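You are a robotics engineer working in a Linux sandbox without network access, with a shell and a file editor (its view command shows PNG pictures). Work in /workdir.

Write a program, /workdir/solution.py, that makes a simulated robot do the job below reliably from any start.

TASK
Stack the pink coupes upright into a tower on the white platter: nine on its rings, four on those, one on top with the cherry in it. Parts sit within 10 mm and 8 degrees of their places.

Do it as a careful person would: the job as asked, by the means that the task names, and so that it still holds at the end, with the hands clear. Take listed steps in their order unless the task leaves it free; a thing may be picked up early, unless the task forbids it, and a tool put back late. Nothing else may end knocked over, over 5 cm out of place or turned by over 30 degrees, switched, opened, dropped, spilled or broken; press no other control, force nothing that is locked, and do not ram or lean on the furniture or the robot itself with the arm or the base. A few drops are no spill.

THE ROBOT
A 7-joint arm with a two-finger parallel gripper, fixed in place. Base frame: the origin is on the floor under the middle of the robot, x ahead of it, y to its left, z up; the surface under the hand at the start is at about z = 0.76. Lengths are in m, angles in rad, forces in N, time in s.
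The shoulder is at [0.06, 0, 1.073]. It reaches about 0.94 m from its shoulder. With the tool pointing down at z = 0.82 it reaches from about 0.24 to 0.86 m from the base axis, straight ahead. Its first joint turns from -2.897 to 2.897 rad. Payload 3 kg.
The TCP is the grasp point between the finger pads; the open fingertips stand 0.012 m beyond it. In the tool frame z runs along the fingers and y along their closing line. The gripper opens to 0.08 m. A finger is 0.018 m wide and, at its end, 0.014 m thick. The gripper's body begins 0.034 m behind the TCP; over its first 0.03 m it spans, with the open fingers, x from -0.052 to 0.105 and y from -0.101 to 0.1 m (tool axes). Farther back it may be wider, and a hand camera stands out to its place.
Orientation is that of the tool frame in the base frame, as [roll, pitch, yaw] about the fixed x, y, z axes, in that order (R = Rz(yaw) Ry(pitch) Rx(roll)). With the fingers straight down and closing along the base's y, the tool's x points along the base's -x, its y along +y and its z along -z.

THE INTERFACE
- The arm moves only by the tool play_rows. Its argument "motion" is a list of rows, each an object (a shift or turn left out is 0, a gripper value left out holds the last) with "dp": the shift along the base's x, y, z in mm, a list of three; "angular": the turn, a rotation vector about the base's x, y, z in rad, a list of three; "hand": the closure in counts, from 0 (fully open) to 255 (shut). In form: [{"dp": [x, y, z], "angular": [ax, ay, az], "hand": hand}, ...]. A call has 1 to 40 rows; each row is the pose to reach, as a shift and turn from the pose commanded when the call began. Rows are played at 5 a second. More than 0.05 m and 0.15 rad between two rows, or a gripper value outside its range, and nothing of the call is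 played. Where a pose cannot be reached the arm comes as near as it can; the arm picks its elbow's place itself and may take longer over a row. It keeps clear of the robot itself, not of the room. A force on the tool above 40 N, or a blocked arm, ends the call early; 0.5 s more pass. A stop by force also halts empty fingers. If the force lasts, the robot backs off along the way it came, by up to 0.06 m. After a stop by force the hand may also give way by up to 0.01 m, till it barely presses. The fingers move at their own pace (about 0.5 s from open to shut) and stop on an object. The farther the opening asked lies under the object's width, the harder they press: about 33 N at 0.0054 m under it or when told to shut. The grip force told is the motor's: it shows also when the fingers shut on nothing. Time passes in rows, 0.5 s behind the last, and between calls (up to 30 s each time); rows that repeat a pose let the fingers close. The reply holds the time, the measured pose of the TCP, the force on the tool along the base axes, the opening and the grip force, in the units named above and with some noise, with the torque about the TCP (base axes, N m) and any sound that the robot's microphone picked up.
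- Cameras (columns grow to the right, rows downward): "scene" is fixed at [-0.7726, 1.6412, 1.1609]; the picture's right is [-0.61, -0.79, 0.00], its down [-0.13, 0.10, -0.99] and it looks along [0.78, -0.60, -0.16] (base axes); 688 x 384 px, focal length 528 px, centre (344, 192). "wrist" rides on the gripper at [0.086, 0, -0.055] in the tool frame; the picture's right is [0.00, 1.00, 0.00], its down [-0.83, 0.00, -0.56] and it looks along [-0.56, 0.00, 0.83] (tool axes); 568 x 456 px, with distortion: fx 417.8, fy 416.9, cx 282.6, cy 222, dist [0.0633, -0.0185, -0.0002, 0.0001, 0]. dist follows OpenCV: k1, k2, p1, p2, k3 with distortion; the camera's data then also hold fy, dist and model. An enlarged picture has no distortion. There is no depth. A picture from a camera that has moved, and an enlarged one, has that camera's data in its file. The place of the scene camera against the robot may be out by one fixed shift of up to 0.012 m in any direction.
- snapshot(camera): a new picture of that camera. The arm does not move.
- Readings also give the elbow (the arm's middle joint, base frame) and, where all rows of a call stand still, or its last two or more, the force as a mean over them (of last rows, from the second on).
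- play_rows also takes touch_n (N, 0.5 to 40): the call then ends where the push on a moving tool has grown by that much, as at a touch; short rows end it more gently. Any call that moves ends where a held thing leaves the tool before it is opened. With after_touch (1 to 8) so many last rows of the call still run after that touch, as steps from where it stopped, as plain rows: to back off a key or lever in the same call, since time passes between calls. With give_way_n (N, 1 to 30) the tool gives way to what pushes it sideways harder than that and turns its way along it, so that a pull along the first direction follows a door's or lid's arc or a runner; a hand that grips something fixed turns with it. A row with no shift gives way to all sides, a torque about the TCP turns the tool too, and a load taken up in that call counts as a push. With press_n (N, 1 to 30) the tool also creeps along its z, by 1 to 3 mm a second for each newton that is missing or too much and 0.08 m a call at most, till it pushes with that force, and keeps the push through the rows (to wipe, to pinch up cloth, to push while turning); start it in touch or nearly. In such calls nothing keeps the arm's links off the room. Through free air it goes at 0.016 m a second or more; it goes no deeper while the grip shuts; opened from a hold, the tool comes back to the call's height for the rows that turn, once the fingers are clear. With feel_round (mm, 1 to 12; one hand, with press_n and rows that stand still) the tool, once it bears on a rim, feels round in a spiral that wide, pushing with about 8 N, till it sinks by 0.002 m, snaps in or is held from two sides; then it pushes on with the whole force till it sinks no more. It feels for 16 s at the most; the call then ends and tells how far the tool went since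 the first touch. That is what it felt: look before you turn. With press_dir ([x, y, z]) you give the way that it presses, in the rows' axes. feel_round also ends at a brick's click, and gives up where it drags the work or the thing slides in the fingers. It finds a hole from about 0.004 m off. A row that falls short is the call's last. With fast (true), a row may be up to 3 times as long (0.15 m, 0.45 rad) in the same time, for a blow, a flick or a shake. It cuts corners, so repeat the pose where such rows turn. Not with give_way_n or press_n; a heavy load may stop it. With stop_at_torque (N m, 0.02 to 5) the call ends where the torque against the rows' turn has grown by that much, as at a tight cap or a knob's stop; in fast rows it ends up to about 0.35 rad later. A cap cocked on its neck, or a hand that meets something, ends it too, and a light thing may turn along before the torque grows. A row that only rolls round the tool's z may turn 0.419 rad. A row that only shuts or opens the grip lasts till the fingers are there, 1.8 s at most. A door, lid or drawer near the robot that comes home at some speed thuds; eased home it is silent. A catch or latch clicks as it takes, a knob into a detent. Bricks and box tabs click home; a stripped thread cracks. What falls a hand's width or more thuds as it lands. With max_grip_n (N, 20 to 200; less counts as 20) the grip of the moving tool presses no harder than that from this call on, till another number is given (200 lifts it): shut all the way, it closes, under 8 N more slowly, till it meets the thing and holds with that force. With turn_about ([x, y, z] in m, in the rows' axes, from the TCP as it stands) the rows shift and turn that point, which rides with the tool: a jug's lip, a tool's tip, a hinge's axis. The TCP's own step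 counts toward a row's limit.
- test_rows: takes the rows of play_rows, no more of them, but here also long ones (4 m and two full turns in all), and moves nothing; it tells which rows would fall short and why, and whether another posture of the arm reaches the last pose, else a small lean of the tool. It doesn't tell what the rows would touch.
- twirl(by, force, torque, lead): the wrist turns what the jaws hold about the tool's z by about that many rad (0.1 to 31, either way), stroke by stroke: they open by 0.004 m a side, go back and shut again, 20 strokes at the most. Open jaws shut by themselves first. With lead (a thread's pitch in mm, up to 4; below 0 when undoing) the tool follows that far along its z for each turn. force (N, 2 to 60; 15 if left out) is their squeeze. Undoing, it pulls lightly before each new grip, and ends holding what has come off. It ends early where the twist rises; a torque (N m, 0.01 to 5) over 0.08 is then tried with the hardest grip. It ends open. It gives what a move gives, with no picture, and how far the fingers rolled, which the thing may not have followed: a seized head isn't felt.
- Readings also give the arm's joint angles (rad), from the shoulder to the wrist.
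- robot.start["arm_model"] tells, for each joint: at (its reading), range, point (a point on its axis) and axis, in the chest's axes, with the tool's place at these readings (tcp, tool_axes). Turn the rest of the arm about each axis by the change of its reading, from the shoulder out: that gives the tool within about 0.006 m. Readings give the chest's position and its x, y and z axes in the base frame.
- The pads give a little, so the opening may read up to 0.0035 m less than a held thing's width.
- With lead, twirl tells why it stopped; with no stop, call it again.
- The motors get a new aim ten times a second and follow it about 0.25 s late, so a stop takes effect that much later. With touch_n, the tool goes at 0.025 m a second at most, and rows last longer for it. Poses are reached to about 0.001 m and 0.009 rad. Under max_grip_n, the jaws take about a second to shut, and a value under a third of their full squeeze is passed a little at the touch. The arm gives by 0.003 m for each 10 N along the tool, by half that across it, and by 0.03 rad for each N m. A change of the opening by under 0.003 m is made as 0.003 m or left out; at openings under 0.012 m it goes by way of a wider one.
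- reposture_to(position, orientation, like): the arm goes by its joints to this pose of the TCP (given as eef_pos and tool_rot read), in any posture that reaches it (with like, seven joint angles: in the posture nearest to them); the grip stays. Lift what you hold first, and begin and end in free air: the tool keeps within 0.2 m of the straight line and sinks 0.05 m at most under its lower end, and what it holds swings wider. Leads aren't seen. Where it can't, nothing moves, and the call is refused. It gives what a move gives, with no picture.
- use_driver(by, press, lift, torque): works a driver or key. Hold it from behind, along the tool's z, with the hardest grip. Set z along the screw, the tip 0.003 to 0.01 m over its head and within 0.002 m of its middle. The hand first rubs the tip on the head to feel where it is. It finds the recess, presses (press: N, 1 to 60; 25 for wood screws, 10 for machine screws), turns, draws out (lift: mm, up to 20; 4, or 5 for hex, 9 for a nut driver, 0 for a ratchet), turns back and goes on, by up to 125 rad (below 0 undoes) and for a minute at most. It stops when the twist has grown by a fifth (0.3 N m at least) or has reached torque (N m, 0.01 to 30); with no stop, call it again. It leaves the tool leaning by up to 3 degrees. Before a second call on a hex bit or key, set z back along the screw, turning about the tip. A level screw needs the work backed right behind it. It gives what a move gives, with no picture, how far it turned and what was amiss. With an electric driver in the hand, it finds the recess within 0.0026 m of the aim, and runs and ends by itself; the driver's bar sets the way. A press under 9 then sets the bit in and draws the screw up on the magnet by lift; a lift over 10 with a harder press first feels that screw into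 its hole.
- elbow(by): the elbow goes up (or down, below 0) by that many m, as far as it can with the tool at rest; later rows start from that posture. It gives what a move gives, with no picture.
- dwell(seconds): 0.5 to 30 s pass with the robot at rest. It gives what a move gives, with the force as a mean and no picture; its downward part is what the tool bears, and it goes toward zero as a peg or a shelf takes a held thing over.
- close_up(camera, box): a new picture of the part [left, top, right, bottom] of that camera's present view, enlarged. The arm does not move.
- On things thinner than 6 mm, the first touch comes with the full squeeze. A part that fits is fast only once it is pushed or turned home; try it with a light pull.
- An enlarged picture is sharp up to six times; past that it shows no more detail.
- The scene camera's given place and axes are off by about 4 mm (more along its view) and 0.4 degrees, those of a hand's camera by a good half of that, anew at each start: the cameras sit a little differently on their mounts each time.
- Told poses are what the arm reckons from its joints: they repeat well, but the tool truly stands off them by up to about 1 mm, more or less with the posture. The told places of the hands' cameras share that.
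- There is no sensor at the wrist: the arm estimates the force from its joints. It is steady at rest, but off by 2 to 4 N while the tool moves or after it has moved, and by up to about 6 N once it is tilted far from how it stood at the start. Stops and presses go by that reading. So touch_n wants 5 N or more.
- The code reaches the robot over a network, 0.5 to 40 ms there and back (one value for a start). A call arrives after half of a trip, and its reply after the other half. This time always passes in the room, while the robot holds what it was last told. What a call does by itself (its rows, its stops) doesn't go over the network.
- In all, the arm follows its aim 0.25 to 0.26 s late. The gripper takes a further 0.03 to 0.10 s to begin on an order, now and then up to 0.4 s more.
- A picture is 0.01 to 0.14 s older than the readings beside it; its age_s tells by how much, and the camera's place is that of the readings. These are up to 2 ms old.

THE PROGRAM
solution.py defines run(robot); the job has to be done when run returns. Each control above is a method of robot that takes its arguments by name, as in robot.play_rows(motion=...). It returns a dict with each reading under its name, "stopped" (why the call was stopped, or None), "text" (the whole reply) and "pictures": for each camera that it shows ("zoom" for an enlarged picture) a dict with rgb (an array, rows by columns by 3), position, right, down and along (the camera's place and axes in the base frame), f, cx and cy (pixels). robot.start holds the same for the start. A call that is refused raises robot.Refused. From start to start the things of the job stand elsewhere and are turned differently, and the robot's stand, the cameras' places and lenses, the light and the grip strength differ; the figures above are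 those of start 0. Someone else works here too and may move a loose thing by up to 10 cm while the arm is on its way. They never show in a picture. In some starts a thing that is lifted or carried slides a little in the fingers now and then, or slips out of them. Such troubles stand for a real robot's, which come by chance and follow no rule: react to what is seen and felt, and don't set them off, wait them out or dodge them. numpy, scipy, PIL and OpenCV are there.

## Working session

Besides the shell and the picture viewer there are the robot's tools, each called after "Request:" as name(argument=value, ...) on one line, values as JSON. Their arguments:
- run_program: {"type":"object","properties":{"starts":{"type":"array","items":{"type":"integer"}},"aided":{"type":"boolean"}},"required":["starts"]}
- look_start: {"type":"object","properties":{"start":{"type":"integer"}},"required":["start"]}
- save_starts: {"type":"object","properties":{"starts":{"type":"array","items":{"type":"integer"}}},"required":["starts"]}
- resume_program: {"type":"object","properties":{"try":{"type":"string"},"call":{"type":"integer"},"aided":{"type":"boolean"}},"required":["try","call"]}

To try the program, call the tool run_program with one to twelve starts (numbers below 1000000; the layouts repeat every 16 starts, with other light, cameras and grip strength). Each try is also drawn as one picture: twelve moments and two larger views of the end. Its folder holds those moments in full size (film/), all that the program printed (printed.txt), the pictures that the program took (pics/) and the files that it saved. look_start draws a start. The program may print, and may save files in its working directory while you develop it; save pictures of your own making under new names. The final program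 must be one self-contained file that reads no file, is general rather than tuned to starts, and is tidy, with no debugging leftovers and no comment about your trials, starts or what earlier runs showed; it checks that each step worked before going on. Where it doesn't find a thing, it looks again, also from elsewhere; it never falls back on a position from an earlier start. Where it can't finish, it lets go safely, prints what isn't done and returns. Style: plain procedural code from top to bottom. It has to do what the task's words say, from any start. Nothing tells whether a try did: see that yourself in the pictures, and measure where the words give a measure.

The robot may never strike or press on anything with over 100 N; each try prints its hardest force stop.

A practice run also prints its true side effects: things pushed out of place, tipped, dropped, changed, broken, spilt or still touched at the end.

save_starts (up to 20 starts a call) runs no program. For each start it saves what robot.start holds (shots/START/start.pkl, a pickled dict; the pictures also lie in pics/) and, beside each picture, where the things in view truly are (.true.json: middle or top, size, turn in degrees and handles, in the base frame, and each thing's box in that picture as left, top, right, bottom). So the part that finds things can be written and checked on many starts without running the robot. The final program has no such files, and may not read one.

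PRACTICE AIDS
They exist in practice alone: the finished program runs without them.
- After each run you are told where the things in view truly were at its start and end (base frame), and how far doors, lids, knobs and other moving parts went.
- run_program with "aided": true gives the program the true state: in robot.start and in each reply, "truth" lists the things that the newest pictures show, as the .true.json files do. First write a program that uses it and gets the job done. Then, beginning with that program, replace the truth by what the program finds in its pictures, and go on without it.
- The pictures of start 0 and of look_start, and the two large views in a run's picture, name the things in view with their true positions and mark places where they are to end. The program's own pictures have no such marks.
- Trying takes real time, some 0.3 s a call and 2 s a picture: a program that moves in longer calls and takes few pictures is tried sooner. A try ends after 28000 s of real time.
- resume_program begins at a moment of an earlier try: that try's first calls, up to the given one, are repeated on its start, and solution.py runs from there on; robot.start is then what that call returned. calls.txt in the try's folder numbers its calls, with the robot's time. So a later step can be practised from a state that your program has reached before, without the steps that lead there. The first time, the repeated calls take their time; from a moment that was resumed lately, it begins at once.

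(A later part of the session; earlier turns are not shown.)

View /workdir/runs/002_start1/pics/000_wrist.png

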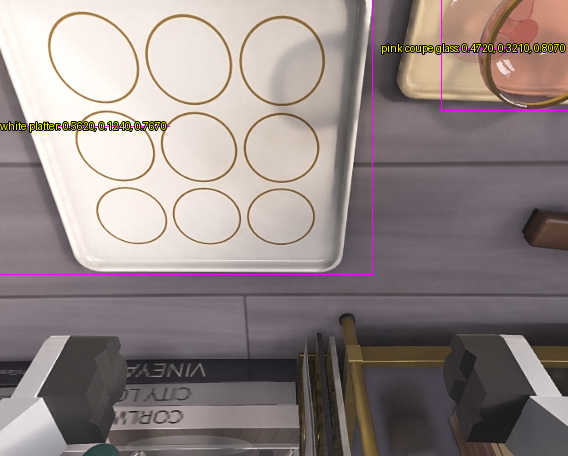

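```bash
cd /workdir; cat > tmp/rect.py <<'E'
import pickle, numpy as np, cv2
def project(p, P):
    d=P-np.asarray(p['position'])
    z=d@np.asarray(p['along']); x=d@np.asarray(p['right'])/z; y=d@np.asarray(p['down'])/z
    k=p.get('dist',np.zeros(5)); r2=x*x+y*y; g=1+k[0]*r2+k[1]*r2*r2+k[4]*r2**3
    xd=x*g+2*k[2]*x*y+k[3]*(r2+2*x*x); yd=y*g+k[2]*(r2+2*y*y)+2*k[3]*x*y
    return np.stack([p['f']*xd+p['cx'],p.get('fy',p['f'])*yd+p['cy']],-1)
if __name__=='__main__':
  for s,c,yaw in ((1,(.562,.124),-91),(8,(.323,.44),-47),(9,(.516,.559),-45),(10,(.36,.5),-45)):
    p=pickle.load(open(f'shots/{s}/start.pkl','rb'))['pictures']['wrist']
    u=np.arange(-260,261)*0.0005
    U,V=np.meshgrid(u,u); a=np.radians(yaw)
    P=np.stack([c[0]+U*np.cos(a)-V*np.sin(a),c[1]+U*np.sin(a)+V*np.cos(a),U*0+.765],-1)
    m=project(p,P).astype(np.float32)
    im=cv2.remap(p['rgb'],m[...,0],m[...,1],cv2.INTER_LINEAR).astype(float)
    y=(im[...,0]-im[...,2])
    from scipy.optimize import minimize
    from scipy.ndimage import map_coordinates, gaussian_filter
    y=gaussian_filter(y,1.5)
    th=np.linspace(0,6.283,90)
    out=[]
    for i in (-1,0,1):
      for j in (-1,0,1):
        best=max((map_coordinates(y,[260+j*128+dy+r*np.sin(th),260+i*128+dx+r*np.cos(th)],order=1).mean(),260+i*128+dx,260+j*128+dy,r) for dx in range(-12,13,2) for dy in range(-12,13,2) for r in (54,56,58,60))
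        r=minimize(lambda q:-map_coordinates(y,[q[1]+q[2]*np.sin(th),q[0]+q[2]*np.cos(th)],order=1).mean(),best[1:],method='Nelder-Mead')
        out.append(((r.x-[260,260,0])*.5).round(1))
    print(s,np.array(out).T)
E
python3 tmp/rect.py
cat > solution.py <<'E'
import numpy as np, pickle, time
from scipy.spatial.transform import Rotation as Rot

def run(robot):
    st = robot.start
    print(st.keys()); print(st['truth'][:2] if isinstance(st['truth'], list) else st['truth'])
    print([a for a in dir(robot) if not a.startswith('_')])
    r = robot.play_rows(motion=[{"dp":[0,0,10]}])
    print({k:v for k,v in r.items() if k not in ('pictures','truth')}, list(r['pictures']), len(r.get('truth',[])))
    r = robot.test_rows(motion=[{"dp":[400,0,-100]}])
    print(r)
    r = robot.close_up(camera='scene', box=[440,0,600,140])
    print({k:v for k,v in r.items() if k not in ('pictures','truth')}, {c:{a:(b if a!='rgb' else b.shape) for a,b in p.items()} for c,p in r['pictures'].items()})
    r = robot.close_up(camera='scene', box=[300,205,420,320])
    r = robot.play_rows(motion=[{"dp":[0,0,0],"angular":[0,0,0.14*i]} for i in range(1,8)])
    r = robot.close_up(camera='scene', box=[380,50,540,190])
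    r = robot.snapshot(camera='wrist')
    print({k:v for k,v in r.items() if k not in ('pictures','truth')}, {c:{a:(b if a!='rgb' else b.shape) for a,b in p.items()} for c,p in r['pictures'].items()})
    r = robot.close_up(camera='wrist', box=[100,100,300,260])
    print({c:{a:(b if a!='rgb' else b.shape) for a,b in p.items()} for c,p in r['pictures'].items()})
E
```

```text
1 [[-63.2 -63.7 -64.2   0.5   0.   -0.4  64.3  63.9  63.5]
 [-65.6  -1.9  61.8 -65.1  -1.3  62.5 -64.5  -0.7  63.2]
 [ 28.4  28.4  28.5  28.4  28.4  28.5  28.5  28.5  28.5]]
8 [[-63.2 -63.4 -63.5   1.    0.8   0.7  65.1  65.1  64.8]
 [-62.    2.2  66.4 -61.9   2.3  66.6 -61.8   2.4  66.6]
 [ 28.7  28.6  28.7  28.6  28.5  28.6  28.6  28.6  28.7]]
9 [[-60.4 -59.9 -59.7   3.7   4.1   4.6  67.8  68.2  68.6]
 [-66.   -1.9  62.3 -66.4  -2.3  61.8 -66.9  -2.8  61.4]
 [ 28.6  28.6  28.7  28.6  28.5  28.6  28.6  28.6  28.6]]
10 [[-63.2 -63.6 -63.9   0.9   0.5   0.1  65.1  64.7  64.2]
 [-65.9  -2.   61.8 -65.6  -1.7  62.2 -65.3  -1.3  62.5]
 [ 28.7  28.5  28.6  28.6  28.5  28.5  28.6  28.6  28.6]]
```

Request:
run_program(starts=[11], aided=true)

```text
start 11: the program ran to its end; ended at 3 s after 8 calls; force stops 0; side effects: none; picture: runs/003_start11/film.png
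truly, at the start (base frame, m): white platter middle [0.328, 0.588, 0.767], turned -48.0 degrees; pink coupe glass middle [-0.11, 0.798, 0.807], turned -45.0 degrees; pink coupe glass middle [-0.048, 0.736, 0.807], turned -45.0 degrees; pink coupe glass middle [0.015, 0.674, 0.807], turned -45.0 degrees; pink coupe glass middle [0.077, 0.612, 0.807], turned -45.0 degrees; pink coupe glass middle [0.02, 0.804, 0.807], turned -45.0 degrees; pink coupe glass middle [0.082, 0.742, 0.807], turned -45.0 degrees; pink coupe glass middle [0.145, 0.68, 0.807], turned -45.0 degrees; pink coupe glass middle [0.408, 0.281, 0.807], turned -114.0 degrees; pink coupe glass middle [0.486, 0.211, 0.807], turned -44.0 degrees; pink coupe glass middle [0.55, 0.15, 0.807], turned -44.0 degrees; pink coupe glass middle [0.425, 0.402, 0.807], turned -44.0 degrees; pink coupe glass middle [0.488, 0.341, 0.807], turned -44.0 degrees; pink coupe glass middle [0.552, 0.28, 0.807], turned -44.0 degrees; pink coupe glass middle [0.616, 0.22, 0.807], turned -44.0 degrees; cocktail cherry middle [0.359, 0.332, 0.776], turned -44.0 degrees
truly, at the end (base frame, m): white platter middle [0.328, 0.588, 0.767], turned -48.0 degrees; pink coupe glass middle [-0.11, 0.798, 0.807], turned -45.0 degrees; pink coupe glass middle [-0.048, 0.736, 0.807], turned -45.0 degrees; pink coupe glass middle [0.015, 0.674, 0.807], turned -45.0 degrees; pink coupe glass middle [0.077, 0.612, 0.807], turned -45.0 degrees; pink coupe glass middle [0.02, 0.804, 0.807], turned -45.0 degrees; pink coupe glass middle [0.082, 0.742, 0.807], turned -45.0 degrees; pink coupe glass middle [0.145, 0.68, 0.807], turned -45.0 degrees; pink coupe glass middle [0.408, 0.281, 0.807], turned -114.0 degrees; pink coupe glass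 middle [0.486, 0.211, 0.807], turned -44.0 degrees; pink coupe glass middle [0.55, 0.15, 0.807], turned -44.0 degrees; pink coupe glass middle [0.425, 0.402, 0.807], turned -44.0 degrees; pink coupe glass middle [0.488, 0.341, 0.807], turned -44.0 degrees; pink coupe glass middle [0.552, 0.28, 0.807], turned -44.0 degrees; pink coupe glass middle [0.616, 0.22, 0.807], turned -44.0 degrees; cocktail cherry middle [0.359, 0.332, 0.776], turned -44.0 degrees
aw': -45.0, 'tilt': 0, 'foot_top_z': [0.765, 0.849]}, {'name': 'pink coupe glass', 'centre': [0.145, 0.68, 0.807], 'size': [0.062, 0.062, 0.084], 'yaw': -45.0, 'tilt': 0, 'foot_top_z': [0.765, 0.849]}, {'name': 'pink coupe glass', 'centre': [0.408, 0.281, 0.807], 'size': [0.062, 0.062, 0.084], 'yaw': -114.0, 'tilt': 0, 'foot_top_z': [0.765, 0.849]}, {'name': 'pink coupe glass', 'centre': [0.486, 0.211, 0.807], 'size': [0.062, 0.062, 0.084], 'yaw': -44.0, 'tilt': 0, 'foot_top_z': [0.765, 0.849]}, {'name': 'pink coupe glass', 'centre': [0.55, 0.15, 0.807], 'size': [0.062, 0.062, 0.084], 'yaw': -44.0, 'tilt': 0, 'foot_top_z': [0.765, 0.849]}, {'name': 'pink coupe glass', 'centre': [0.425, 0.402, 0.807], 'size': [0.062, 0.062, 0.084], 'yaw': -44.0, 'tilt': 0, 'foot_top_z': [0.765, 0.849]}, {'name': 'pink coupe glass', 'centre': [0.488, 0.341, 0.807], 'size': [0.062, 0.062, 0.084], 'yaw': -44.0, 'tilt': 0, 'foot_top_z': [0.765, 0.849]}, {'name': 'pink coupe glass', 'centre': [0.552, 0.28, 0.807], 'size': [0.062, 0.062, 0.084], 'yaw': -44.0, 'tilt': 0, 'foot_top_z': [0.765, 0.849]}, {'name': 'pink coupe glass', 'centre': [0.616, 0.22, 0.807], 'size': [0.062, 0.062, 0.084], 'yaw': -44.0, 'tilt': 0, 'foot_top_z': [0.765, 0.849]}, {'name': 'cocktail cherry', 'centre': [0.359, 0.332, 0.776], 'size': [0.021, 0.021, 0.021], 'yaw':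 -44.0, 'tilt': 0, 'foot_top_z': [0.765, 0.786]}], 'pictures': {}}
{'stopped': None, 'text': '2.74 times; it has an f, cx and cy of its own', '2.74 times; it has an f, cx and cy of its own': ''} {'zoom': {'position': array([-0.8804,  0.6279,  1.2608]), 'right': array([ 0.1468, -0.9892,  0.    ]), 'down': array([-0.3237, -0.048 , -0.9449]), 'along': array([ 0.9347,  0.1387, -0.3272]), 'f': 1303.3, 'cx': -138.7, 'cy': 526.6, 'age_s': 0.111, 'rgb': (384, 688, 3)}}
{'stopped': None, 'text': 'taken', 'taken': ''} {'wrist': {'position': array([-0.1775,  0.4701,  1.1119]), 'right': array([-8.328e-01,  5.536e-01, -3.000e-04]), 'down': array([0.458 , 0.6893, 0.5614]), 'along': array([ 0.3109,  0.4673, -0.8276]), 'f': 417.8, 'cx': 282.6, 'cy': 222.0, 'fy': 416.9, 'dist': array([ 0.0633, -0.0185, -0.0002,  0.0001,  0.    ]), 'model': 'radial', 'age_s': 0.037, 'rgb': (456, 568, 3)}}
{'zoom': {'position': array([-0.1775,  0.4701,  1.1119]), 'right': array([-8.327e-01,  5.538e-01, -3.000e-04]), 'down': array([0.4582, 0.6892, 0.5614]), 'along': array([ 0.311 ,  0.4673, -0.8276]), 'f': 1185.6, 'cx': 515.4, 'cy': 345.0, 'age_s': 0.047, 'rgb': (453, 568, 3)}}
```

```bash
cd /workdir; ls runs/003_start11 runs/003_start11/pics; cut -c1-900 runs/003_start11/printed.txt; cat runs/003_start11/calls.txt; python3 -c "
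from PIL import Image
import glob
f=sorted(glob.glob('runs/003_start11/pics/*zoom*.png'))
W=Image.new('RGB',(1400,860))
for k,n in enumerate(f): W.paste(Image.open(n),(k%2*700,k//2*400))
W.save('tmp/a.png')"
```

```text
runs/003_start11:
calls.txt
film
film.png
pics
printed.txt
solution.py

runs/003_start11/pics:
000_scene.json
000_scene.png
000_wrist.json
000_wrist.png
003_zoom.json
003_zoom.png
004_zoom.json
004_zoom.png
006_zoom.json
006_zoom.png
007_wrist.json
007_wrist.png
008_zoom.json
008_zoom.png
dict_keys(['stopped', 'text', 'time', 'eef_pos', 'tool_rot', 'contact_force', 'ft_torque', 'gripper_width', 'grasp_force', 'joint angles', 'elbow', 'chest position', 'chest axes', 'truth', 'pictures', 'arm_model'])
[{'name': 'white platter', 'centre': [0.328, 0.588, 0.767], 'size': [0.24, 0.24, 0.014], 'yaw': -48.0, 'tilt': 0, 'foot_top_z': [0.76, 0.774]}, {'name': 'pink coupe glass', 'centre': [-0.11, 0.798, 0.807], 'size': [0.062, 0.062, 0.084], 'yaw': -45.0, 'tilt': 0, 'foot_top_z': [0.765, 0.849]}]
['Refused', 'start']
{'stopped': None, 'text': "time: 0.7\neef_pos: [-0.1295, 0.5407, 1.0577]\ntool_rot: [-3.141, 0.0, -3.139]\ncontact_force: [-0.9, -1.2, -1.3]\nft_torque: [0.05, -0.06, -0.15]\ngripper_width: 0.0799\ngrasp_force: 0.0\njoint angles: [2.155, 0.091, -0.253, 1.995, 0.026, 1.059, 1.888]\nelbow: [0.0182, 0.1011, 1.381]\njoints allow a turn about the tool's z of: [0.175, -5.411]\nchest position: [-0.0, 0.0, 1.0731]\nchest axes: [[1.0, 0.0, 0.0], [0.0, 1.0, 0.0], [0.0, 0.0, 1.0]]", 'time': 0.7, 'eef_pos': [-0.1295, 0.5407, 1.0577], 'tool_rot': [-3.141, 0.0, -3.139], 'contact_force': [-0.9, -1.2, -1.3], 'ft_torque': [0.05, -0.06, -0.15], 'gripper_width': 0.0799, 'grasp_force': 0.0, 'joint angles': [2.155, 0.091, -0.253, 1.995, 0.026, 1.059, 1.888], 'elbow': [0.0182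, 0.1011, 1.381], "joints allow a turn about the tool's z of": [0.175, -5.411], 'chest position': [-0.0, 0.0, 1.0731], 'chest axes': [[1
{'stopped': None, 'text': 'every row is in reach', 'every row is in reach': '', 'truth': [{'name': 'white platter', 'centre': [0.328, 0.588, 0.767], 'size': [0.24, 0.24, 0.014], 'yaw': -48.0, 'tilt': 0, 'foot_top_z': [0.76, 0.774]}, {'name': 'pink coupe glass', 'centre': [-0.11, 0.798, 0.807], 'size': [0.062, 0.062, 0.084], 'yaw': -45.0, 'tilt': 0, 'foot_top_z': [0.765, 0.849]}, {'name': 'pink coupe glass', 'centre': [-0.048, 0.736, 0.807], 'size': [0.062, 0.062, 0.084], 'yaw': -45.0, 'tilt': 0, 'foot_top_z': [0.765, 0.849]}, {'name': 'pink coupe glass', 'centre': [0.015, 0.674, 0.807], 'size': [0.062, 0.062, 0.084], 'yaw': -45.0, 'tilt': 0, 'foot_top_z': [0.765, 0.849]}, {'name': 'pink coupe glass', 'centre': [0.077, 0.612, 0.807], 'size': [0.062, 0.062, 0.084], 'yaw': -45.0, 'tilt': 0, 'foot_top_z': [0.765, 0.849]}, {'name': 'pink coupe glass', 'centre': [0.02, 0.804, 0.807], 'size': [
{'stopped': None, 'text': '2.74 times; it has an f, cx and cy of its own', '2.74 times; it has an f, cx and cy of its own': ''} {'zoom': {'position': array([-0.8804,  0.6279,  1.2608]), 'right': array([ 0.1468, -0.9892,  0.    ]), 'down': array([-0.3237, -0.048 , -0.9449]), 'along': array([ 0.9347,  0.1387, -0.3272]), 'f': 1303.3, 'cx': -138.7, 'cy': 526.6, 'age_s': 0.111, 'rgb': (384, 688, 3)}}
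{'stopped': None, 'text': 'taken', 'taken': ''} {'wrist': {'position': array([-0.1775,  0.4701,  1.1119]), 'right': array([-8.328e-01,  5.536e-01, -3.000e-04]), 'down': array([0.458 , 0.6893, 0.5614]), 'along': array([ 0.3109,  0.4673, -0.8276]), 'f': 417.8, 'cx': 282.6, 'cy': 222.0, 'fy': 416.9, 'dist': array([ 0.0633, -0.0185, -0.0002,  0.0001,  0.    ]), 'model': 'radial', 'age_s': 0.037, 'rgb': (456, 568, 3)}}
{'zoom': {'position': array([-0.1775,  0.4701,  1.1119]), 'right': array([-8.327e-01,  5.538e-01, -3.000e-04]), 'down': array([0.4582, 0.6892, 0.5614]), 'along': array([ 0.311 ,  0.4673, -0.8276]), 'f': 1185.6, 'cx': 515.4, 'cy': 345.0, 'age_s': 0.047, 'rgb': (453, 568, 3)}}
1 0.7 s play_rows
2 0.7 s test_rows
3 0.7 s close_up
4 0.7 s close_up
5 2.6 s play_rows
6 2.6 s close_up
7 2.7 s snapshot
8 2.7 s close_up
```

View /workdir/tmp/a.png

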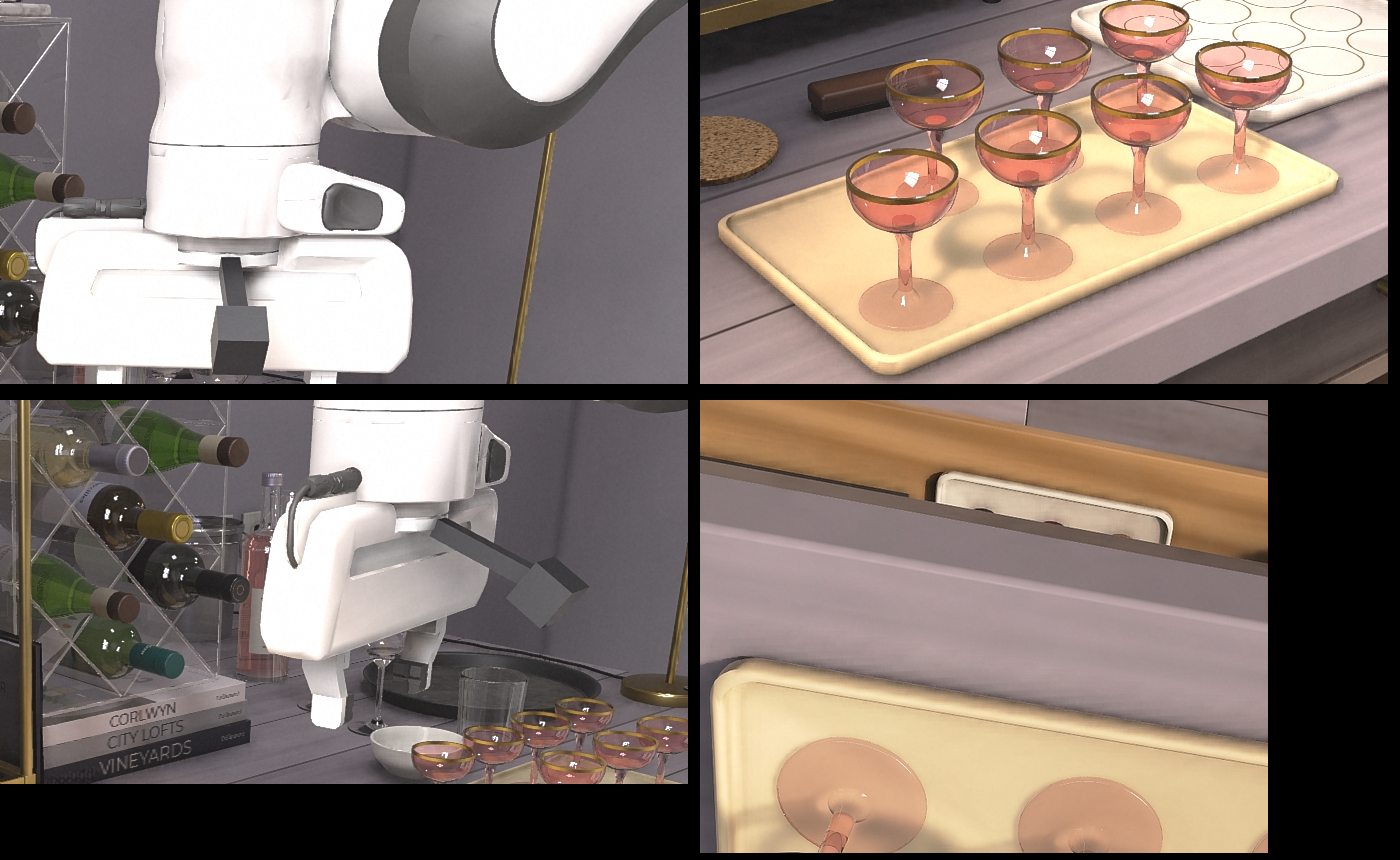

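```bash
cd /workdir; cat > solution.py <<'E'
import numpy as np, pickle, json
from scipy.spatial.transform import Rotation as Rot

SH = np.array([0.06, 0.0, 1.073])
UP = np.array([0.0, 0.0, 1.0])
H = 0.084
PITCH = 0.066
S = {}

def wrap(a): return (a + np.pi) % (2*np.pi) - np.pi
def heading(a): return np.array([np.cos(a), np.sin(a), 0.0])
def azimuth(p): return np.arctan2(p[1]-SH[1], p[0]-SH[0])
def tool_frame(face, lean):
    f = heading(face)
    x = -f*np.cos(lean) - UP*np.sin(lean); z = f*np.sin(lean) - UP*np.cos(lean)
    return np.column_stack([x, np.cross(z, x), z])
def slack(p, R):
    c = p - 0.207*R[:, 2] - SH
    a = c@R[:, 2]
    return 0.7194 - np.hypot(a, np.sqrt(c@c - a*a) - 0.088)
def pose():
    r = S['r']
    return np.array(r['eef_pos']), Rot.from_euler('xyz', r['tool_rot']).as_matrix()
def counts(w): return int(round(np.clip(255*(1 - w/0.08), 0, 255)))

def move(robot, way, step=0.035, hand=None, tag='', **opt):
    p0, R0 = pose(); p, R = p0, R0
    rows = []
    for q, Q in way:
        w = Rot.from_matrix(Q@R.T).as_rotvec()
        n = max(1, int(np.ceil(max(np.linalg.norm(q-p)/step, np.linalg.norm(w)/0.12))))
        for k in range(1, n+1):
            Rk = Rot.from_rotvec(w*k/n).as_matrix()@R
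            rows.append({'dp': ((p+(q-p)*k/n-p0)*1000).tolist(), 'angular': Rot.from_matrix(Rk@R0.T).as_rotvec().tolist()})
        p, R = q, Q
    if hand is not None: rows[0]['hand'] = hand
    rows.append(dict(rows[-1]))
    if len(rows) > 40:
        return move(robot, way, step*1.2, hand, tag, **opt)
    r = S['r'] = robot.play_rows(motion=rows, **opt)
    p1, R1 = pose()
    print(tag, 't', r['time'], 'err', ((p1-p)*1000).round(1), np.round(Rot.from_matrix(R1@R.T).as_rotvec()*1000), 'F', r['contact_force'], 'w', r['gripper_width'], r['grasp_force'], 'q', r['joint angles'], r['stopped'] or '', [l for l in r['text'].split('\n') if l.split(':')[0] not in ('time','eef_pos','tool_rot','contact_force','ft_torque','gripper_width','grasp_force','joint angles','elbow','chest position','chest axes',"joints allow a turn about the tool's z of")])
    return r

def snap(robot, tag):
    r = robot.snapshot(camera='wrist')
    S['log'].append(dict(tag=tag, pic=r['pictures']['wrist'], truth=r.get('truth'), r={k:v for k,v in S['r'].items() if k not in ('pictures','truth')}))
    return r['truth']

def run(robot):
    S['r'] = robot.start; S['log'] = []
    try: job(robot)
    finally: pickle.dump(S['log'], open('log.pkl','wb'))

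def job(robot):
    T = robot.start['truth']
    P = [t for t in T if 'platter' in t['name']][0]
    c = np.array([*P['centre'][:2], 0.765]); yaw = np.radians(P['yaw'])
    G = [np.array([*t['centre'][:2], 0.849]) for t in T if 'coupe' in t['name']]
    az = azimuth(c)
    for da in (-0.7, -0.35, 0.7, 0.35, 0):
        move(robot, [(SH + 0.42*heading(az+da) + UP*0.08, tool_frame(az+da, 0))], step=0.045, tag='survey'); snap(robot, 'survey')
    for da, lean, h, back in ((0, 0, 0.25, 0.08), (0.9, 0, 0.2, 0.06), (-0.9, 0, 0.2, 0.06), (0, -0.3, 0.2, 0.0), (0, 0.2, 0.13, 0.08)):
        move(robot, [(c - back*heading(az+da) + UP*h, tool_frame(az+da, lean))], tag='cal'); snap(robot, 'cal')
    face = min((yaw + np.pi/4 + k*np.pi/2 for k in range(4)), key=lambda a: abs(wrap(a-az)))
    u, v = heading(face+np.pi/4), heading(face-np.pi/4)
    spots = []
    for layer, n in enumerate((3, 2, 1)):
        L = [c + PITCH*((i-(n-1)/2)*u + (j-(n-1)/2)*v) + UP*H*(layer+1) for i in range(n) for j in range(n)]
        spots += sorted(L, key=lambda s: -round(s@heading(face), 3))
    G.sort(key=lambda g: np.hypot(*(g-SH)[:2]))
    DEPTH = 0.007
    for k, s in enumerate(spots):
        T = snap(robot, 'after')
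        G = [np.array([*t['centre'][:2], 0.849]) for t in T if 'coupe' in t['name'] and np.hypot(*(np.array(t['centre'])-c)[:2]) > 0.13] if k else G
        G.sort(key=lambda g: np.hypot(*(g-SH)[:2]))
        g = G[0]
        lean = np.radians(15 if np.hypot(*(g-SH)[:2]) < 0.8 else 22)
        def clear(a):
            y = heading(a+np.pi/2)
            return min([np.linalg.norm(o-g-sg*0.047*y) for o in G[1:] for sg in (-1, 1)] + [0.06]) - 0.01*abs(wrap(a-azimuth(g)))
        a = max(azimuth(g) + np.radians(np.arange(-45, 46, 5)), key=clear)
        R = tool_frame(a, lean); Q = tool_frame(face, lean)
        print('glass', k, g, np.degrees(a-azimuth(g)).round(), clear(a), 'slack', slack(g, R), slack(s, Q))
        p, R0 = pose()
        hi = max(p[2], 0.93)
        off = R[:, 2]*DEPTH
        move(robot, [(np.array([*g[:2], hi]), R), (g + UP*0.05, R)], hand=0, step=0.045, tag='hover')
        T = snap(robot, 'hover')
        g2 = min([np.array([*t['centre'][:2], 0.849]) for t in T if 'coupe' in t['name']], key=lambda o: np.linalg.norm(o-g))
        if np.linalg.norm(g2-g) > 0.002: print('MOVED', g, g2); g = g2; move(robot, [(g + UP*0.05, R)], tag='hover2')
        move(robot, [(g + off, R)], step=0.012, touch_n=8, tag='down')
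        move(robot, [pose()], hand=255, max_grip_n=20, tag='grip')
        snap(robot, 'gripped')
        carry = max(0.849 + H + 0.02, s[2] + (H if k < 13 else 0) + 0.02)
        move(robot, [(g + off + UP*0.02, R)], step=0.01, tag='lift1')
        move(robot, [(g + off + UP*0.105, R)], step=0.03, tag='lift')
        snap(robot, 'lifted')
        off = Q[:, 2]*DEPTH
        mid = (g+s)/2; mid[2] = carry
        move(robot, [(mid, Rot.from_matrix([R, Q]).mean().as_matrix()), (np.array([*s[:2], carry]) + off, Q)], tag='carry')
        snap(robot, 'over')
        move(robot, [(s + off + UP*0.035, Q)], step=0.02, touch_n=8, tag='lower')
        snap(robot, 'near')
        move(robot, [(s + off, Q)], step=0.005, touch_n=6, tag='set')
        move(robot, [pose()], hand=counts(0.072), tag='open')
        move(robot, [(s + off - 0.03*Q[:, 2], Q), (s + UP*0.09 - 0.03*heading(face), Q)], step=0.02, tag='away')
    T = snap(robot, 'after')
    ch = np.array([t for t in T if 'cherry' in t['name']][0]['centre'])
    R = tool_frame(azimuth(ch), 0)
    p, _ = pose()
    move(robot, [(np.array([*ch[:2], p[2]]), R), (ch + UP*0.07, R)], hand=counts(0.04), tag='hover')
    T = snap(robot, 'cherry')
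    ch = np.array([t for t in T if 'cherry' in t['name']][0]['centre'])
    move(robot, [(ch + UP*0.006, R)], step=0.012, touch_n=8, tag='down')
    snap(robot, 'cherry2')
    move(robot, [pose()], hand=counts(0.024), max_grip_n=20, tag='grip')
    move(robot, [pose()], hand=counts(0.0195), max_grip_n=20, tag='grip')
    snap(robot, 'cherry3')
    s = spots[-1]; Q = tool_frame(az, 0)
    move(robot, [(np.array([*ch[:2], s[2]+0.05]), R), (s + UP*0.05, Q)], tag='carry')
    snap(robot, 'cherry4')
    move(robot, [(s - UP*0.002, Q)], step=0.005, touch_n=6, tag='set')
    move(robot, [pose()], hand=counts(0.026), tag='open')
    move(robot, [(s + UP*0.08, Q)], step=0.02, tag='away')
    snap(robot, 'end')
E
```

```text
(no output)
```

Request:
run_program(starts=[11], aided=true)

```text
start 11: the program ran to its end; ended at 372 s after 258 calls; force stops 0; side effects: none; picture: runs/004_start11/film.png
truly, at the start (base frame, m): white platter middle [0.328, 0.588, 0.767], turned -48.0 degrees; pink coupe glass middle [-0.11, 0.798, 0.807], turned -45.0 degrees; pink coupe glass middle [-0.048, 0.736, 0.807], turned -45.0 degrees; pink coupe glass middle [0.015, 0.674, 0.807], turned -45.0 degrees; pink coupe glass middle [0.077, 0.612, 0.807], turned -45.0 degrees; pink coupe glass middle [0.02, 0.804, 0.807], turned -45.0 degrees; pink coupe glass middle [0.082, 0.742, 0.807], turned -45.0 degrees; pink coupe glass middle [0.145, 0.68, 0.807], turned -45.0 degrees; pink coupe glass middle [0.408, 0.281, 0.807], turned -114.0 degrees; pink coupe glass middle [0.486, 0.211, 0.807], turned -44.0 degrees; pink coupe glass middle [0.55, 0.15, 0.807], turned -44.0 degrees; pink coupe glass middle [0.425, 0.402, 0.807], turned -44.0 degrees; pink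 coupe glass middle [0.488, 0.341, 0.807], turned -44.0 degrees; pink coupe glass middle [0.552, 0.28, 0.807], turned -44.0 degrees; pink coupe glass middle [0.616, 0.22, 0.807], turned -44.0 degrees; cocktail cherry middle [0.359, 0.332, 0.776], turned -44.0 degrees
truly, at the end (base frame, m): white platter middle [0.328, 0.588, 0.767], turned -48.0 degrees; pink coupe glass middle [-0.11, 0.798, 0.807], turned -45.0 degrees; pink coupe glass middle [-0.048, 0.736, 0.807], turned -45.0 degrees; pink coupe glass middle [0.015, 0.674, 0.807], turned -45.0 degrees; pink coupe glass middle [0.077, 0.612, 0.807], turned -45.0 degrees; pink coupe glass middle [0.02, 0.804, 0.807], turned -45.0 degrees; pink coupe glass middle [0.082, 0.742, 0.807], turned -45.0 degrees; pink coupe glass middle [0.145, 0.68, 0.807], turned -45.0 degrees; pink coupe glass middle [0.334, 0.681, 0.807], turned -61.0 degrees; pink coupe glass middle [0.377, 0.632, 0.807], turned 38.0 degrees; pink coupe glass middle [0.284, 0.636, 0.807], turned 27.0 degrees; pink coupe glass middle [0.235, 0.592, 0.807], turned -10.0 degrees; pink coupe glass middle [0.327, 0.588, 0.807], turned 50.0 degrees; pink coupe glass middle [0.373, 0.539, 0.807], turned 39.0 degrees; pink coupe glass middle [0.628, 0.166, 0.792], turned 15.0 degrees; cocktail cherry middle [0.329, 0.587, 0.831], turned -26.0 degrees
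 -0.506]  []
down t 335.2 err [ 0.3  0.3 -0.6] [1. 2. 1.] F [-3.0, 0.8, 1.4] w 0.0799 0.0 q [0.981, 0.562, -0.632, 2.169, 0.878, 0.358, -0.623]  []
grip t 339.1 err [0.  0.  0.1] [0. 0. 0.] F [-3.0, 1.1, 1.4] w 0.0 19.6 q [0.983, 0.56, -0.632, 2.169, 0.878, 0.358, -0.623]  ['mean force: [-3.02, 1.0, 1.44]']
lift1 t 340.4 err [-0.2 -0.   0.7] [-6. -2.  1.] F [1.7, 1.0, 0.0] w 0.0 19.6 q [1.051, 0.527, -0.709, 2.187, 0.827, 0.389, -0.579]  []
lift t 341.7 err [-0.3  0.2 -0.3] [ 2. -2. -1.] F [-1.0, 0.2, -0.7] w 0.0 19.5 q [1.251, 0.365, -0.958, 2.211, 0.586, 0.515, -0.405]  []
carry t 345.6 err [ 0.6 -0.2 -0.3] [-4.  1. -2.] F [-0.6, -0.1, 0.0] w 0.0 19.5 q [1.813, 0.304, -0.735, 1.937, 0.435, 0.777, -0.674]  []
lower t 347.0 err [-0.1  0.1  0.5] [-4.  2. -1.] F [0.2, -0.7, 0.2] w 0.0 19.2 q [1.819, 0.281, -0.74, 1.922, 0.405, 0.806, -0.649]  []
set t 349.3 err [-0.3 -0.4 -0. ] [ 5. -6. -1.] F [-1.2, 0.2, -1.2] w 0.0 18.6 q [1.787, 0.321, -0.698, 1.965, 0.459, 0.721, -0.695]  []
open t 350.6 err [ 0.1 -0.1 -0.1] [0. 0. 0.] F [-1.3, 0.1, -1.1] w 0.072 0.1 q [1.787, 0.321, -0.698, 1.965, 0.459, 0.721, -0.695]  ['mean force: [-1.25, 0.04, -1.1]']
away t 352.5 err [-0.1  0.3  0.1] [ 3.  3. -1.] F [-1.5, 0.6, 0.0] w 0.072 0.0 q [1.824, 0.089, -0.74, 1.962, 0.222, 0.883, -0.546]  []
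hover t 356.2 err [0.4 0.  0.1] [-3.  0.  2.] F [0.2, -0.3, -0.4] w 0.0389 0.0 q [1.686, 0.232, -0.787, 2.562, 0.384, 0.447, -0.278]  []
down t 359.5 err [-0.1  0.5 -0.7] [-3.  0.  2.] F [-1.9, -0.3, 0.9] w 0.0389 0.0 q [1.471, 0.426, -0.513, 2.505, 0.672, 0.332, -0.489]  []
grip t 360.8 err [0.  0.  0.1] [0. 0. 0.] F [-1.9, -0.3, 0.8] w 0.024 0.1 q [1.471, 0.426, -0.513, 2.505, 0.672, 0.33, -0.489]  ['mean force: [-1.92, -0.23, 0.79]']
grip t 361.7 err [ 0.   0.  -0.1] [0. 0. 0.] F [-1.6, -0.4, 0.7] w 0.0197 3.2 q [1.471, 0.426, -0.513, 2.505, 0.672, 0.33, -0.489]  ['mean force: [-1.65, -0.28, 0.7]']
carry t 365.8 err [-0.4 -0.3  0. ] [3. 2. 1.] F [0.1, 0.5, 0.0] w 0.0197 2.9 q [1.785, 0.391, -0.75, 1.672, 0.288, 1.19, -0.18]  []
set t 368.7 err [0.3 0.1 0.4] [3. 2. 0.] F [-1.1, -1.4, 1.1] w 0.0197 3.5 q [1.758, 0.436, -0.709, 1.74, 0.321, 1.082, -0.202]  []
open t 369.8 err [-0.1  0.   0. ] [-0.  0.  1.] F [-1.1, -1.4, 1.2] w 0.0259 0.0 q [1.758, 0.436, -0.709, 1.74, 0.321, 1.082, -0.202]  ['mean force: [-1.08, -1.33, 1.15]', 'heard: thud, thud']
away t 371.5 err [ 0.  -0.3 -0.4] [-3.  2.  0.] F [0.2, -0.4, -1.2] w 0.0259 0.1 q [1.777, 0.374, -0.749, 1.613, 0.264, 1.264, -0.162]  []
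```

```bash
cd /workdir; ls runs/004_start11 runs/004_start11/film; cut -c1-230 runs/004_start11/printed.txt | sed -n '9,42p;72,100p'
```

```text
runs/004_start11:
calls.txt
film
film.png
log.pkl
pics
printed.txt
solution.py

runs/004_start11/film:
00_0s.png
01_26s.png
02_42s.png
03_69s.png
04_89s.png
05_116s.png
06_138s.png
07_173s.png
08_207s.png
09_263s.png
10_310s.png
11_372s.png
cal t 21.9 err [ 0.4  0.  -0.1] [-1. -1.  2.] F [0.9, -1.8, 0.7] w 0.0799 0.0 q [1.756, 0.771, -0.85, 1.433, 0.503, 1.491, -0.291]  []
cal t 23.6 err [-0.3 -0.6 -0.2] [ 4.  2. -1.] F [-0.9, 0.7, -0.1] w 0.0799 0.1 q [2.075, 0.428, -0.894, 2.267, 0.703, 0.487, -0.49]  []
glass 0 [0.408 0.281 0.849] -5.0 0.05912733537400283 slack 0.4069771884817888 0.11970366592390069
hover t 25.8 err [0.4 0.  0. ] [-5. -1. -2.] F [-1.5, 1.3, -2.8] w 0.0799 0.1 q [2.405, 0.194, -1.597, 2.705, 0.604, 0.225, -0.335]  []
down t 28.8 err [-0.7  0.4  0.3] [-4. -3. -2.] F [-1.3, 0.9, -0.5] w 0.0799 0.0 q [1.532, 0.257, -0.658, 2.637, 0.948, 0.087, -0.62]  []
grip t 30.5 err [-0.4  0.2 -0.2] [6. 2. 4.] F [-0.4, 0.3, 1.1] w 0.0614 19.7 q [1.511, 0.253, -0.637, 2.635, 0.969, 0.084, -0.642]  ['mean force: [-0.47, 0.22, 0.94]']
lift1 t 31.6 err [ 0.4  0.2 -0. ] [ 3. -1.  2.] F [-1.7, 1.1, -1.5] w 0.0614 19.7 q [1.691, 0.19, -0.853, 2.677, 0.742, 0.11, -0.459]  []
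lift t 33.4 err [ 0.1 -0.3 -0. ] [-6.  1. -7.] F [-1.6, 0.4, -1.2] w 0.0614 19.9 q [2.752, 0.358, -1.965, 2.677, 0.684, 0.433, -0.38]  []
carry t 36.7 err [ 0.   0.1 -0.5] [1. 6. 4.] F [0.1, 0.7, -0.3] w 0.0614 19.4 q [1.751, 0.73, -0.712, 1.587, 0.752, 0.833, -0.771]  []
lower t 40.1 err [ 0.4 -0.6  0.2] [ 2. -2.  4.] F [-0.5, 0.5, -1.9] w 0.0614 19.8 q [1.696, 0.817, -0.623, 1.597, 0.808, 0.717, -0.819]  []
set t 42.5 err [ 0.2  0.3 -0. ] [ 1.  1. -5.] F [-0.8, 0.1, -0.7] w 0.0614 19.3 q [1.684, 0.885, -0.604, 1.574, 0.864, 0.682, -0.845]  []
open t 43.6 err [-0.8 -0.2  0.3] [-5. -2.  1.] F [0.3, 0.2, 0.8] w 0.0715 0.0 q [1.688, 0.887, -0.607, 1.574, 0.859, 0.688, -0.838]  ['mean force: [-0.1, 0.12, 0.39]']
away t 45.5 err [-0.4  0.4 -0.5] [-2. -1. -3.] F [-0.7, 0.1, 1.0] w 0.0715 0.1 q [1.792, 0.656, -0.728, 1.731, 0.749, 0.759, -0.806]  []
glass 1 [0.486 0.211 0.849] -20.0 0.05650934149601134 slack 0.3764356469421446 0.1447569145280584
hover t 48.8 err [0.9 0.2 0.7] [-1. -3.  3.] F [-1.7, 0.9, -0.8] w 0.0799 0.1 q [1.962, 0.353, -1.354, 2.592, 0.73, 0.312, -0.136]  []
down t 51.8 err [ 0.1  0.1 -0.3] [-1. -3. -3.] F [-0.6, 0.2, 1.0] w 0.0799 0.1 q [1.525, 0.412, -0.866, 2.539, 0.972, 0.187, -0.318]  []
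grip t 53.7 err [ 0.  -0.1  0. ] [0. 0. 0.] F [-0.5, 0.1, 1.0] w 0.0602 19.1 q [1.525, 0.412, -0.866, 2.539, 0.972, 0.187, -0.318]  ['mean force: [-0.5, 0.11, 0.98]']
lift1 t 55.0 err [-1.1  0.1 -0.5] [-2.  6. -3.] F [0.8, 0.6, -1.2] w 0.0602 19.4 q [1.66, 0.375, -1.021, 2.566, 0.848, 0.232, -0.218]  []
lift t 56.3 err [ 0.9 -0.   0.4] [5. 4. 4.] F [-2.0, 0.9, -1.7] w 0.0602 18.9 q [2.281, 0.389, -1.723, 2.581, 0.649, 0.461, -0.086]  []
carry t 59.8 err [-0.1  0.   0.3] [ 7.  1. -3.] F [-0.4, -0.8, -1.3] w 0.0602 19.0 q [1.684, 0.635, -0.691, 1.716, 0.728, 0.777, -0.867]  []
lower t 63.3 err [0.3 0.  0.1] [-4.  1.  3.] F [-0.1, 0.6, 1.6] w 0.0602 18.8 q [1.614, 0.737, -0.593, 1.71, 0.792, 0.681, -0.927]  []
set t 65.6 err [ 0.1 -0.1  0.1] [3. 1. 3.] F [-0.4, 1.2, -0.2] w 0.0602 18.9 q [1.592, 0.798, -0.559, 1.698, 0.86, 0.634, -0.976]  []
open t 66.7 err [0.  0.  0.1] [0. 0. 0.] F [-0.3, 1.1, 0.7] w 0.0722 0.2 q [1.592, 0.798, -0.559, 1.698, 0.859, 0.634, -0.976]  ['mean force: [-0.3, 1.17, 0.41]']
away t 68.6 err [-0.3 -0.2 -0.6] [-5. -0. -5.] F [0.3, 0.1, 0.1] w 0.0722 0.1 q [1.702, 0.565, -0.695, 1.841, 0.71, 0.721, -0.897]  []
glass 2 [0.55  0.15  0.849] 0.0 0.06 slack 0.34261046369588855 0.17874535539248948
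hover t 71.8 err [-0.1  0.1  0. ] [-5. -2.  5.] F [-0.9, -1.3, -1.5] w 0.0799 0.0 q [1.494, 0.321, -1.1, 2.475, 0.789, 0.344, -0.574]  []
down t 74.8 err [ 0.1  0.1 -0.1] [ 4. -1. -4.] F [-2.0, 1.4, 1.3] w 0.0799 0.0 q [1.208, 0.445, -0.77, 2.412, 1.086, 0.279, -0.801]  []
grip t 76.5 err [0. 0. 0.] [0. 0. 0.] F [-1.9, 1.5, 1.1] w 0.0614 19.7 q [1.208, 0.445, -0.77, 2.412, 1.086, 0.279, -0.801]  ['mean force: [-2.03, 1.42, 1.22]']
lift1 t 77.8 err [ 0.2 -0.5  0.2] [ 4. -1. -4.] F [-1.3, -0.9, -0.8] w 0.0614 19.4 q [1.279, 0.393, -0.857, 2.438, 0.974, 0.297, -0.716]  []
lift t 79.1 err [-0.3  0.5 -0.4] [-4. -2.  7.] F [0.3, 1.2, -2.0] w 0.0614 19.5 q [1.838, 0.241, -1.487, 2.485, 0.545, 0.422, -0.394]  []
carry t 83.0 err [-0.2 -0.1  0.3] [-2.  4. -6.] F [-1.3, 0.3, 0.1] w 0.0614 19.4 q [1.923, 0.567, -0.77, 1.862, 0.719, 0.709, -0.747]  []
lower t 86.5 err [ 0.3 -0.1  0.3] [ 1. -5.  1.] F [-0.1, 0.8, -0.2] w 0.0614 19.6 q [1.854, 0.679, -0.668, 1.861, 0.84, 0.604, -0.845]  []
set t 88.8 err [-0.3 -0.2 -0.2] [0. 3. 1.] F [-0.1, 0.2, -0.5] w 0.0614 19.7 q [1.817, 0.744, -0.621, 1.838, 0.913, 0.572, -0.897]  []
open t 89.7 err [0. 0. 0.] [0. 0. 0.] F [0.0, 0.0, -0.5] w 0.0715 0.0 q [1.817, 0.744, -0.621, 1.838, 0.913, 0.572, -0.897]  ['mean force: [0.01, 0.04, -0.41]']
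carry t 147.4 err [0.  0.6 0.1] [ 0. -2.  2.] F [-0.1, -0.2, -0.3] w 0.061 19.2 q [2.145, 0.436, -0.888, 2.093, 0.702, 0.606, -0.726]  []
lower t 150.8 err [0.2 0.6 0.5] [ 1. -2.  2.] F [-0.9, 0.3, 0.7] w 0.061 19.6 q [2.026, 0.562, -0.737, 2.08, 0.881, 0.513, -0.857]  []
set t 153.2 err [ 0.1 -0.1 -0.2] [ 1. -2.  2.] F [-0.6, -0.2, 0.2] w 0.061 20.1 q [1.957, 0.623, -0.648, 2.061, 0.958, 0.463, -0.918]  []
open t 154.3 err [0.  0.2 0. ] [-7.  5. -1.] F [-0.9, -0.5, 0.9] w 0.072 0.0 q [1.955, 0.623, -0.649, 2.058, 0.951, 0.475, -0.911]  ['mean force: [-0.88, -0.26, 0.8]']
away t 156.2 err [ 0.2 -0.5 -0.8] [-2. -5. -0.] F [-1.1, -0.7, 0.7] w 0.072 0.0 q [2.196, 0.361, -0.922, 2.215, 0.675, 0.536, -0.737]  []
glass 6 [0.552 0.28  0.849] -25.0 0.055636676870014175 slack 0.2847666595870745 0.22754474003891761
hover t 159.5 err [ 0.1 -0.4  1.1] [ 3.  0. -2.] F [-1.0, 0.9, 0.3] w 0.0799 0.1 q [1.7, 0.593, -1.119, 2.269, 0.857, 0.506, -0.106]  []
down t 162.5 err [-0.4  0.6 -0.4] [3. 0. 0.] F [-1.0, -0.1, -0.3] w 0.0799 0.1 q [1.543, 0.682, -0.92, 2.231, 1.014, 0.422, -0.211]  []
grip t 164.2 err [ 0.   0.1 -0.1] [0. 0. 0.] F [-1.0, -0.1, -0.2] w 0.06 18.8 q [1.543, 0.682, -0.92, 2.231, 1.016, 0.422, -0.211]  ['mean force: [-0.86, -0.06, -0.21]']
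lift1 t 165.5 err [ 0.4  0.1 -0.1] [-5. -3.  1.] F [0.4, 0.7, -2.1] w 0.06 18.5 q [1.593, 0.654, -0.988, 2.243, 0.948, 0.452, -0.164]  []
lift t 166.8 err [-0.4 -0.   0.3] [5. 0. 1.] F [-0.7, -0.7, -0.5] w 0.06 19.1 q [1.838, 0.56, -1.299, 2.265, 0.766, 0.599, -0.054]  []
carry t 169.9 err [-0.1 -0.5 -0.1] [ 2. -5. -4.] F [-0.6, 1.2, 0.8] w 0.06 18.7 q [1.824, 0.424, -0.82, 2.063, 0.717, 0.649, -0.981]  []
lower t 173.4 err [ 0.4  0.7 -0.4] [0. 4. 3.] F [0.0, 0.2, 1.4] w 0.06 18.4 q [1.693, 0.546, -0.663, 2.046, 0.871, 0.567, -1.105]  []
set t 175.5 err [ 0.2 -0.6  0.7] [ 0. -3.  1.] F [-1.5, 0.1, 0.6] w 0.06 18.9 q [1.665, 0.618, -0.618, 2.032, 0.967, 0.524, -1.176]  []
open t 176.6 err [0. 0. 0.] [-1.  0. -9.] F [-1.6, 1.0, 1.9] w 0.072 0.1 q [1.669, 0.618, -0.62, 2.032, 0.967, 0.522, -1.168]  ['mean force: [-1.49, 0.76, 1.57]']
away t 178.5 err [-0.1  0.4 -1. ] [-0. -5.  2.] F [-0.7, -0.1, 0.0] w 0.072 0.0 q [1.829, 0.354, -0.826, 2.168, 0.698, 0.593, -1.016]  []
glass 7 [0.616 0.22  0.849] 0.0 0.06 slack 0.2576530635958584 0.26665172494334155
hover t 181.4 err [-0.7 -0.5  0.9] [3. 1. 5.] F [-0.7, -0.6, 0.6] w 0.0799 0.1 q [1.379, 0.574, -0.988, 2.164, 0.934, 0.548, -0.637]  []
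down t 184.4 err [ 0.1  0.2 -0.6] [ 1.  2. -5.] F [-0.6, 1.6, 2.2] w 0.0799 0.2 q [1.26, 0.684, -0.836, 2.119, 1.091, 0.485, -0.733]  []
grip t 186.2 err [0. 0. 0.] [0. 0. 0.] F [-0.5, 1.2, 2.2] w 0.061 19.8 q [1.258, 0.684, -0.834, 2.119, 1.091, 0.485, -0.735]  ['mean force: [-0.55, 1.41, 2.26]']
lift1 t 187.5 err [ 0.4  0.2 -0. ] [1. 2. 4.] F [-2.2, -0.4, -1.4] w 0.061 19.9 q [1.293, 0.642, -0.88, 2.136, 1.031, 0.506, -0.703]  []
lift t 188.6 err [-0.4 -0.1  0.9] [2. 0. 2.] F [-0.9, -0.7, -1.0] w 0.0494 0.1 q [1.485, 0.504, -1.124, 2.162, 0.803, 0.614, -0.543] stopped in row 4: the held thing left the tool; the commanded pose is now the measured one ['stop
carry t 192.1 err [-0.3  0.4 -0.1] [-4.  2.  1.] F [-0.5, 0.9, 0.0] w 0.0 0.0 q [2.075, 0.323, -0.894, 2.21, 0.641, 0.56, -0.801]  []
lower t 195.6 err [ 0.5 -0.5 -0. ] [ 5. -2. -0.] F [-0.7, 1.3, 1.9] w 0.0 0.1 q [1.93, 0.464, -0.712, 2.197, 0.88, 0.461, -0.984]  []
set t 197.7 err [-0.2  0.5 -0.4] [ 5. -2. -0.] F [0.9, -0.5, 2.7] w 0.0 0.0 q [1.869, 0.545, -0.634, 2.168, 0.998, 0.426, -1.073]  []
open t 199.0 err [0.1 0.1 0.3] [-9. -1. -1.] F [-0.5, -0.3, 1.2] w 0.072 0.1 q [1.876, 0.548, -0.642, 2.166, 0.983, 0.433, -1.058]  ['mean force: [-0.07, -0.2, 1.62]']
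away t 200.9 err [0.2 0.1 0.8] [ 3.  6. -0.] F [-1.1, 0.4, 0.0] w 0.072 0.0 q [2.112, 0.239, -0.93, 2.323, 0.609, 0.494, -0.813]  []
glass 8 [0.628 0.166 0.849] 0.0 0.06 slack 0.26380380623187005 0.2904289611460595
hover t 204.0 err [-0.2 -0.8 -1. ] [1. 2. 3.] F [0.1, -0.2, 0.1] w 0.0799 0.1 q [1.281, 0.552, -0.972, 2.187, 0.913, 0.525, -0.627]  []
```

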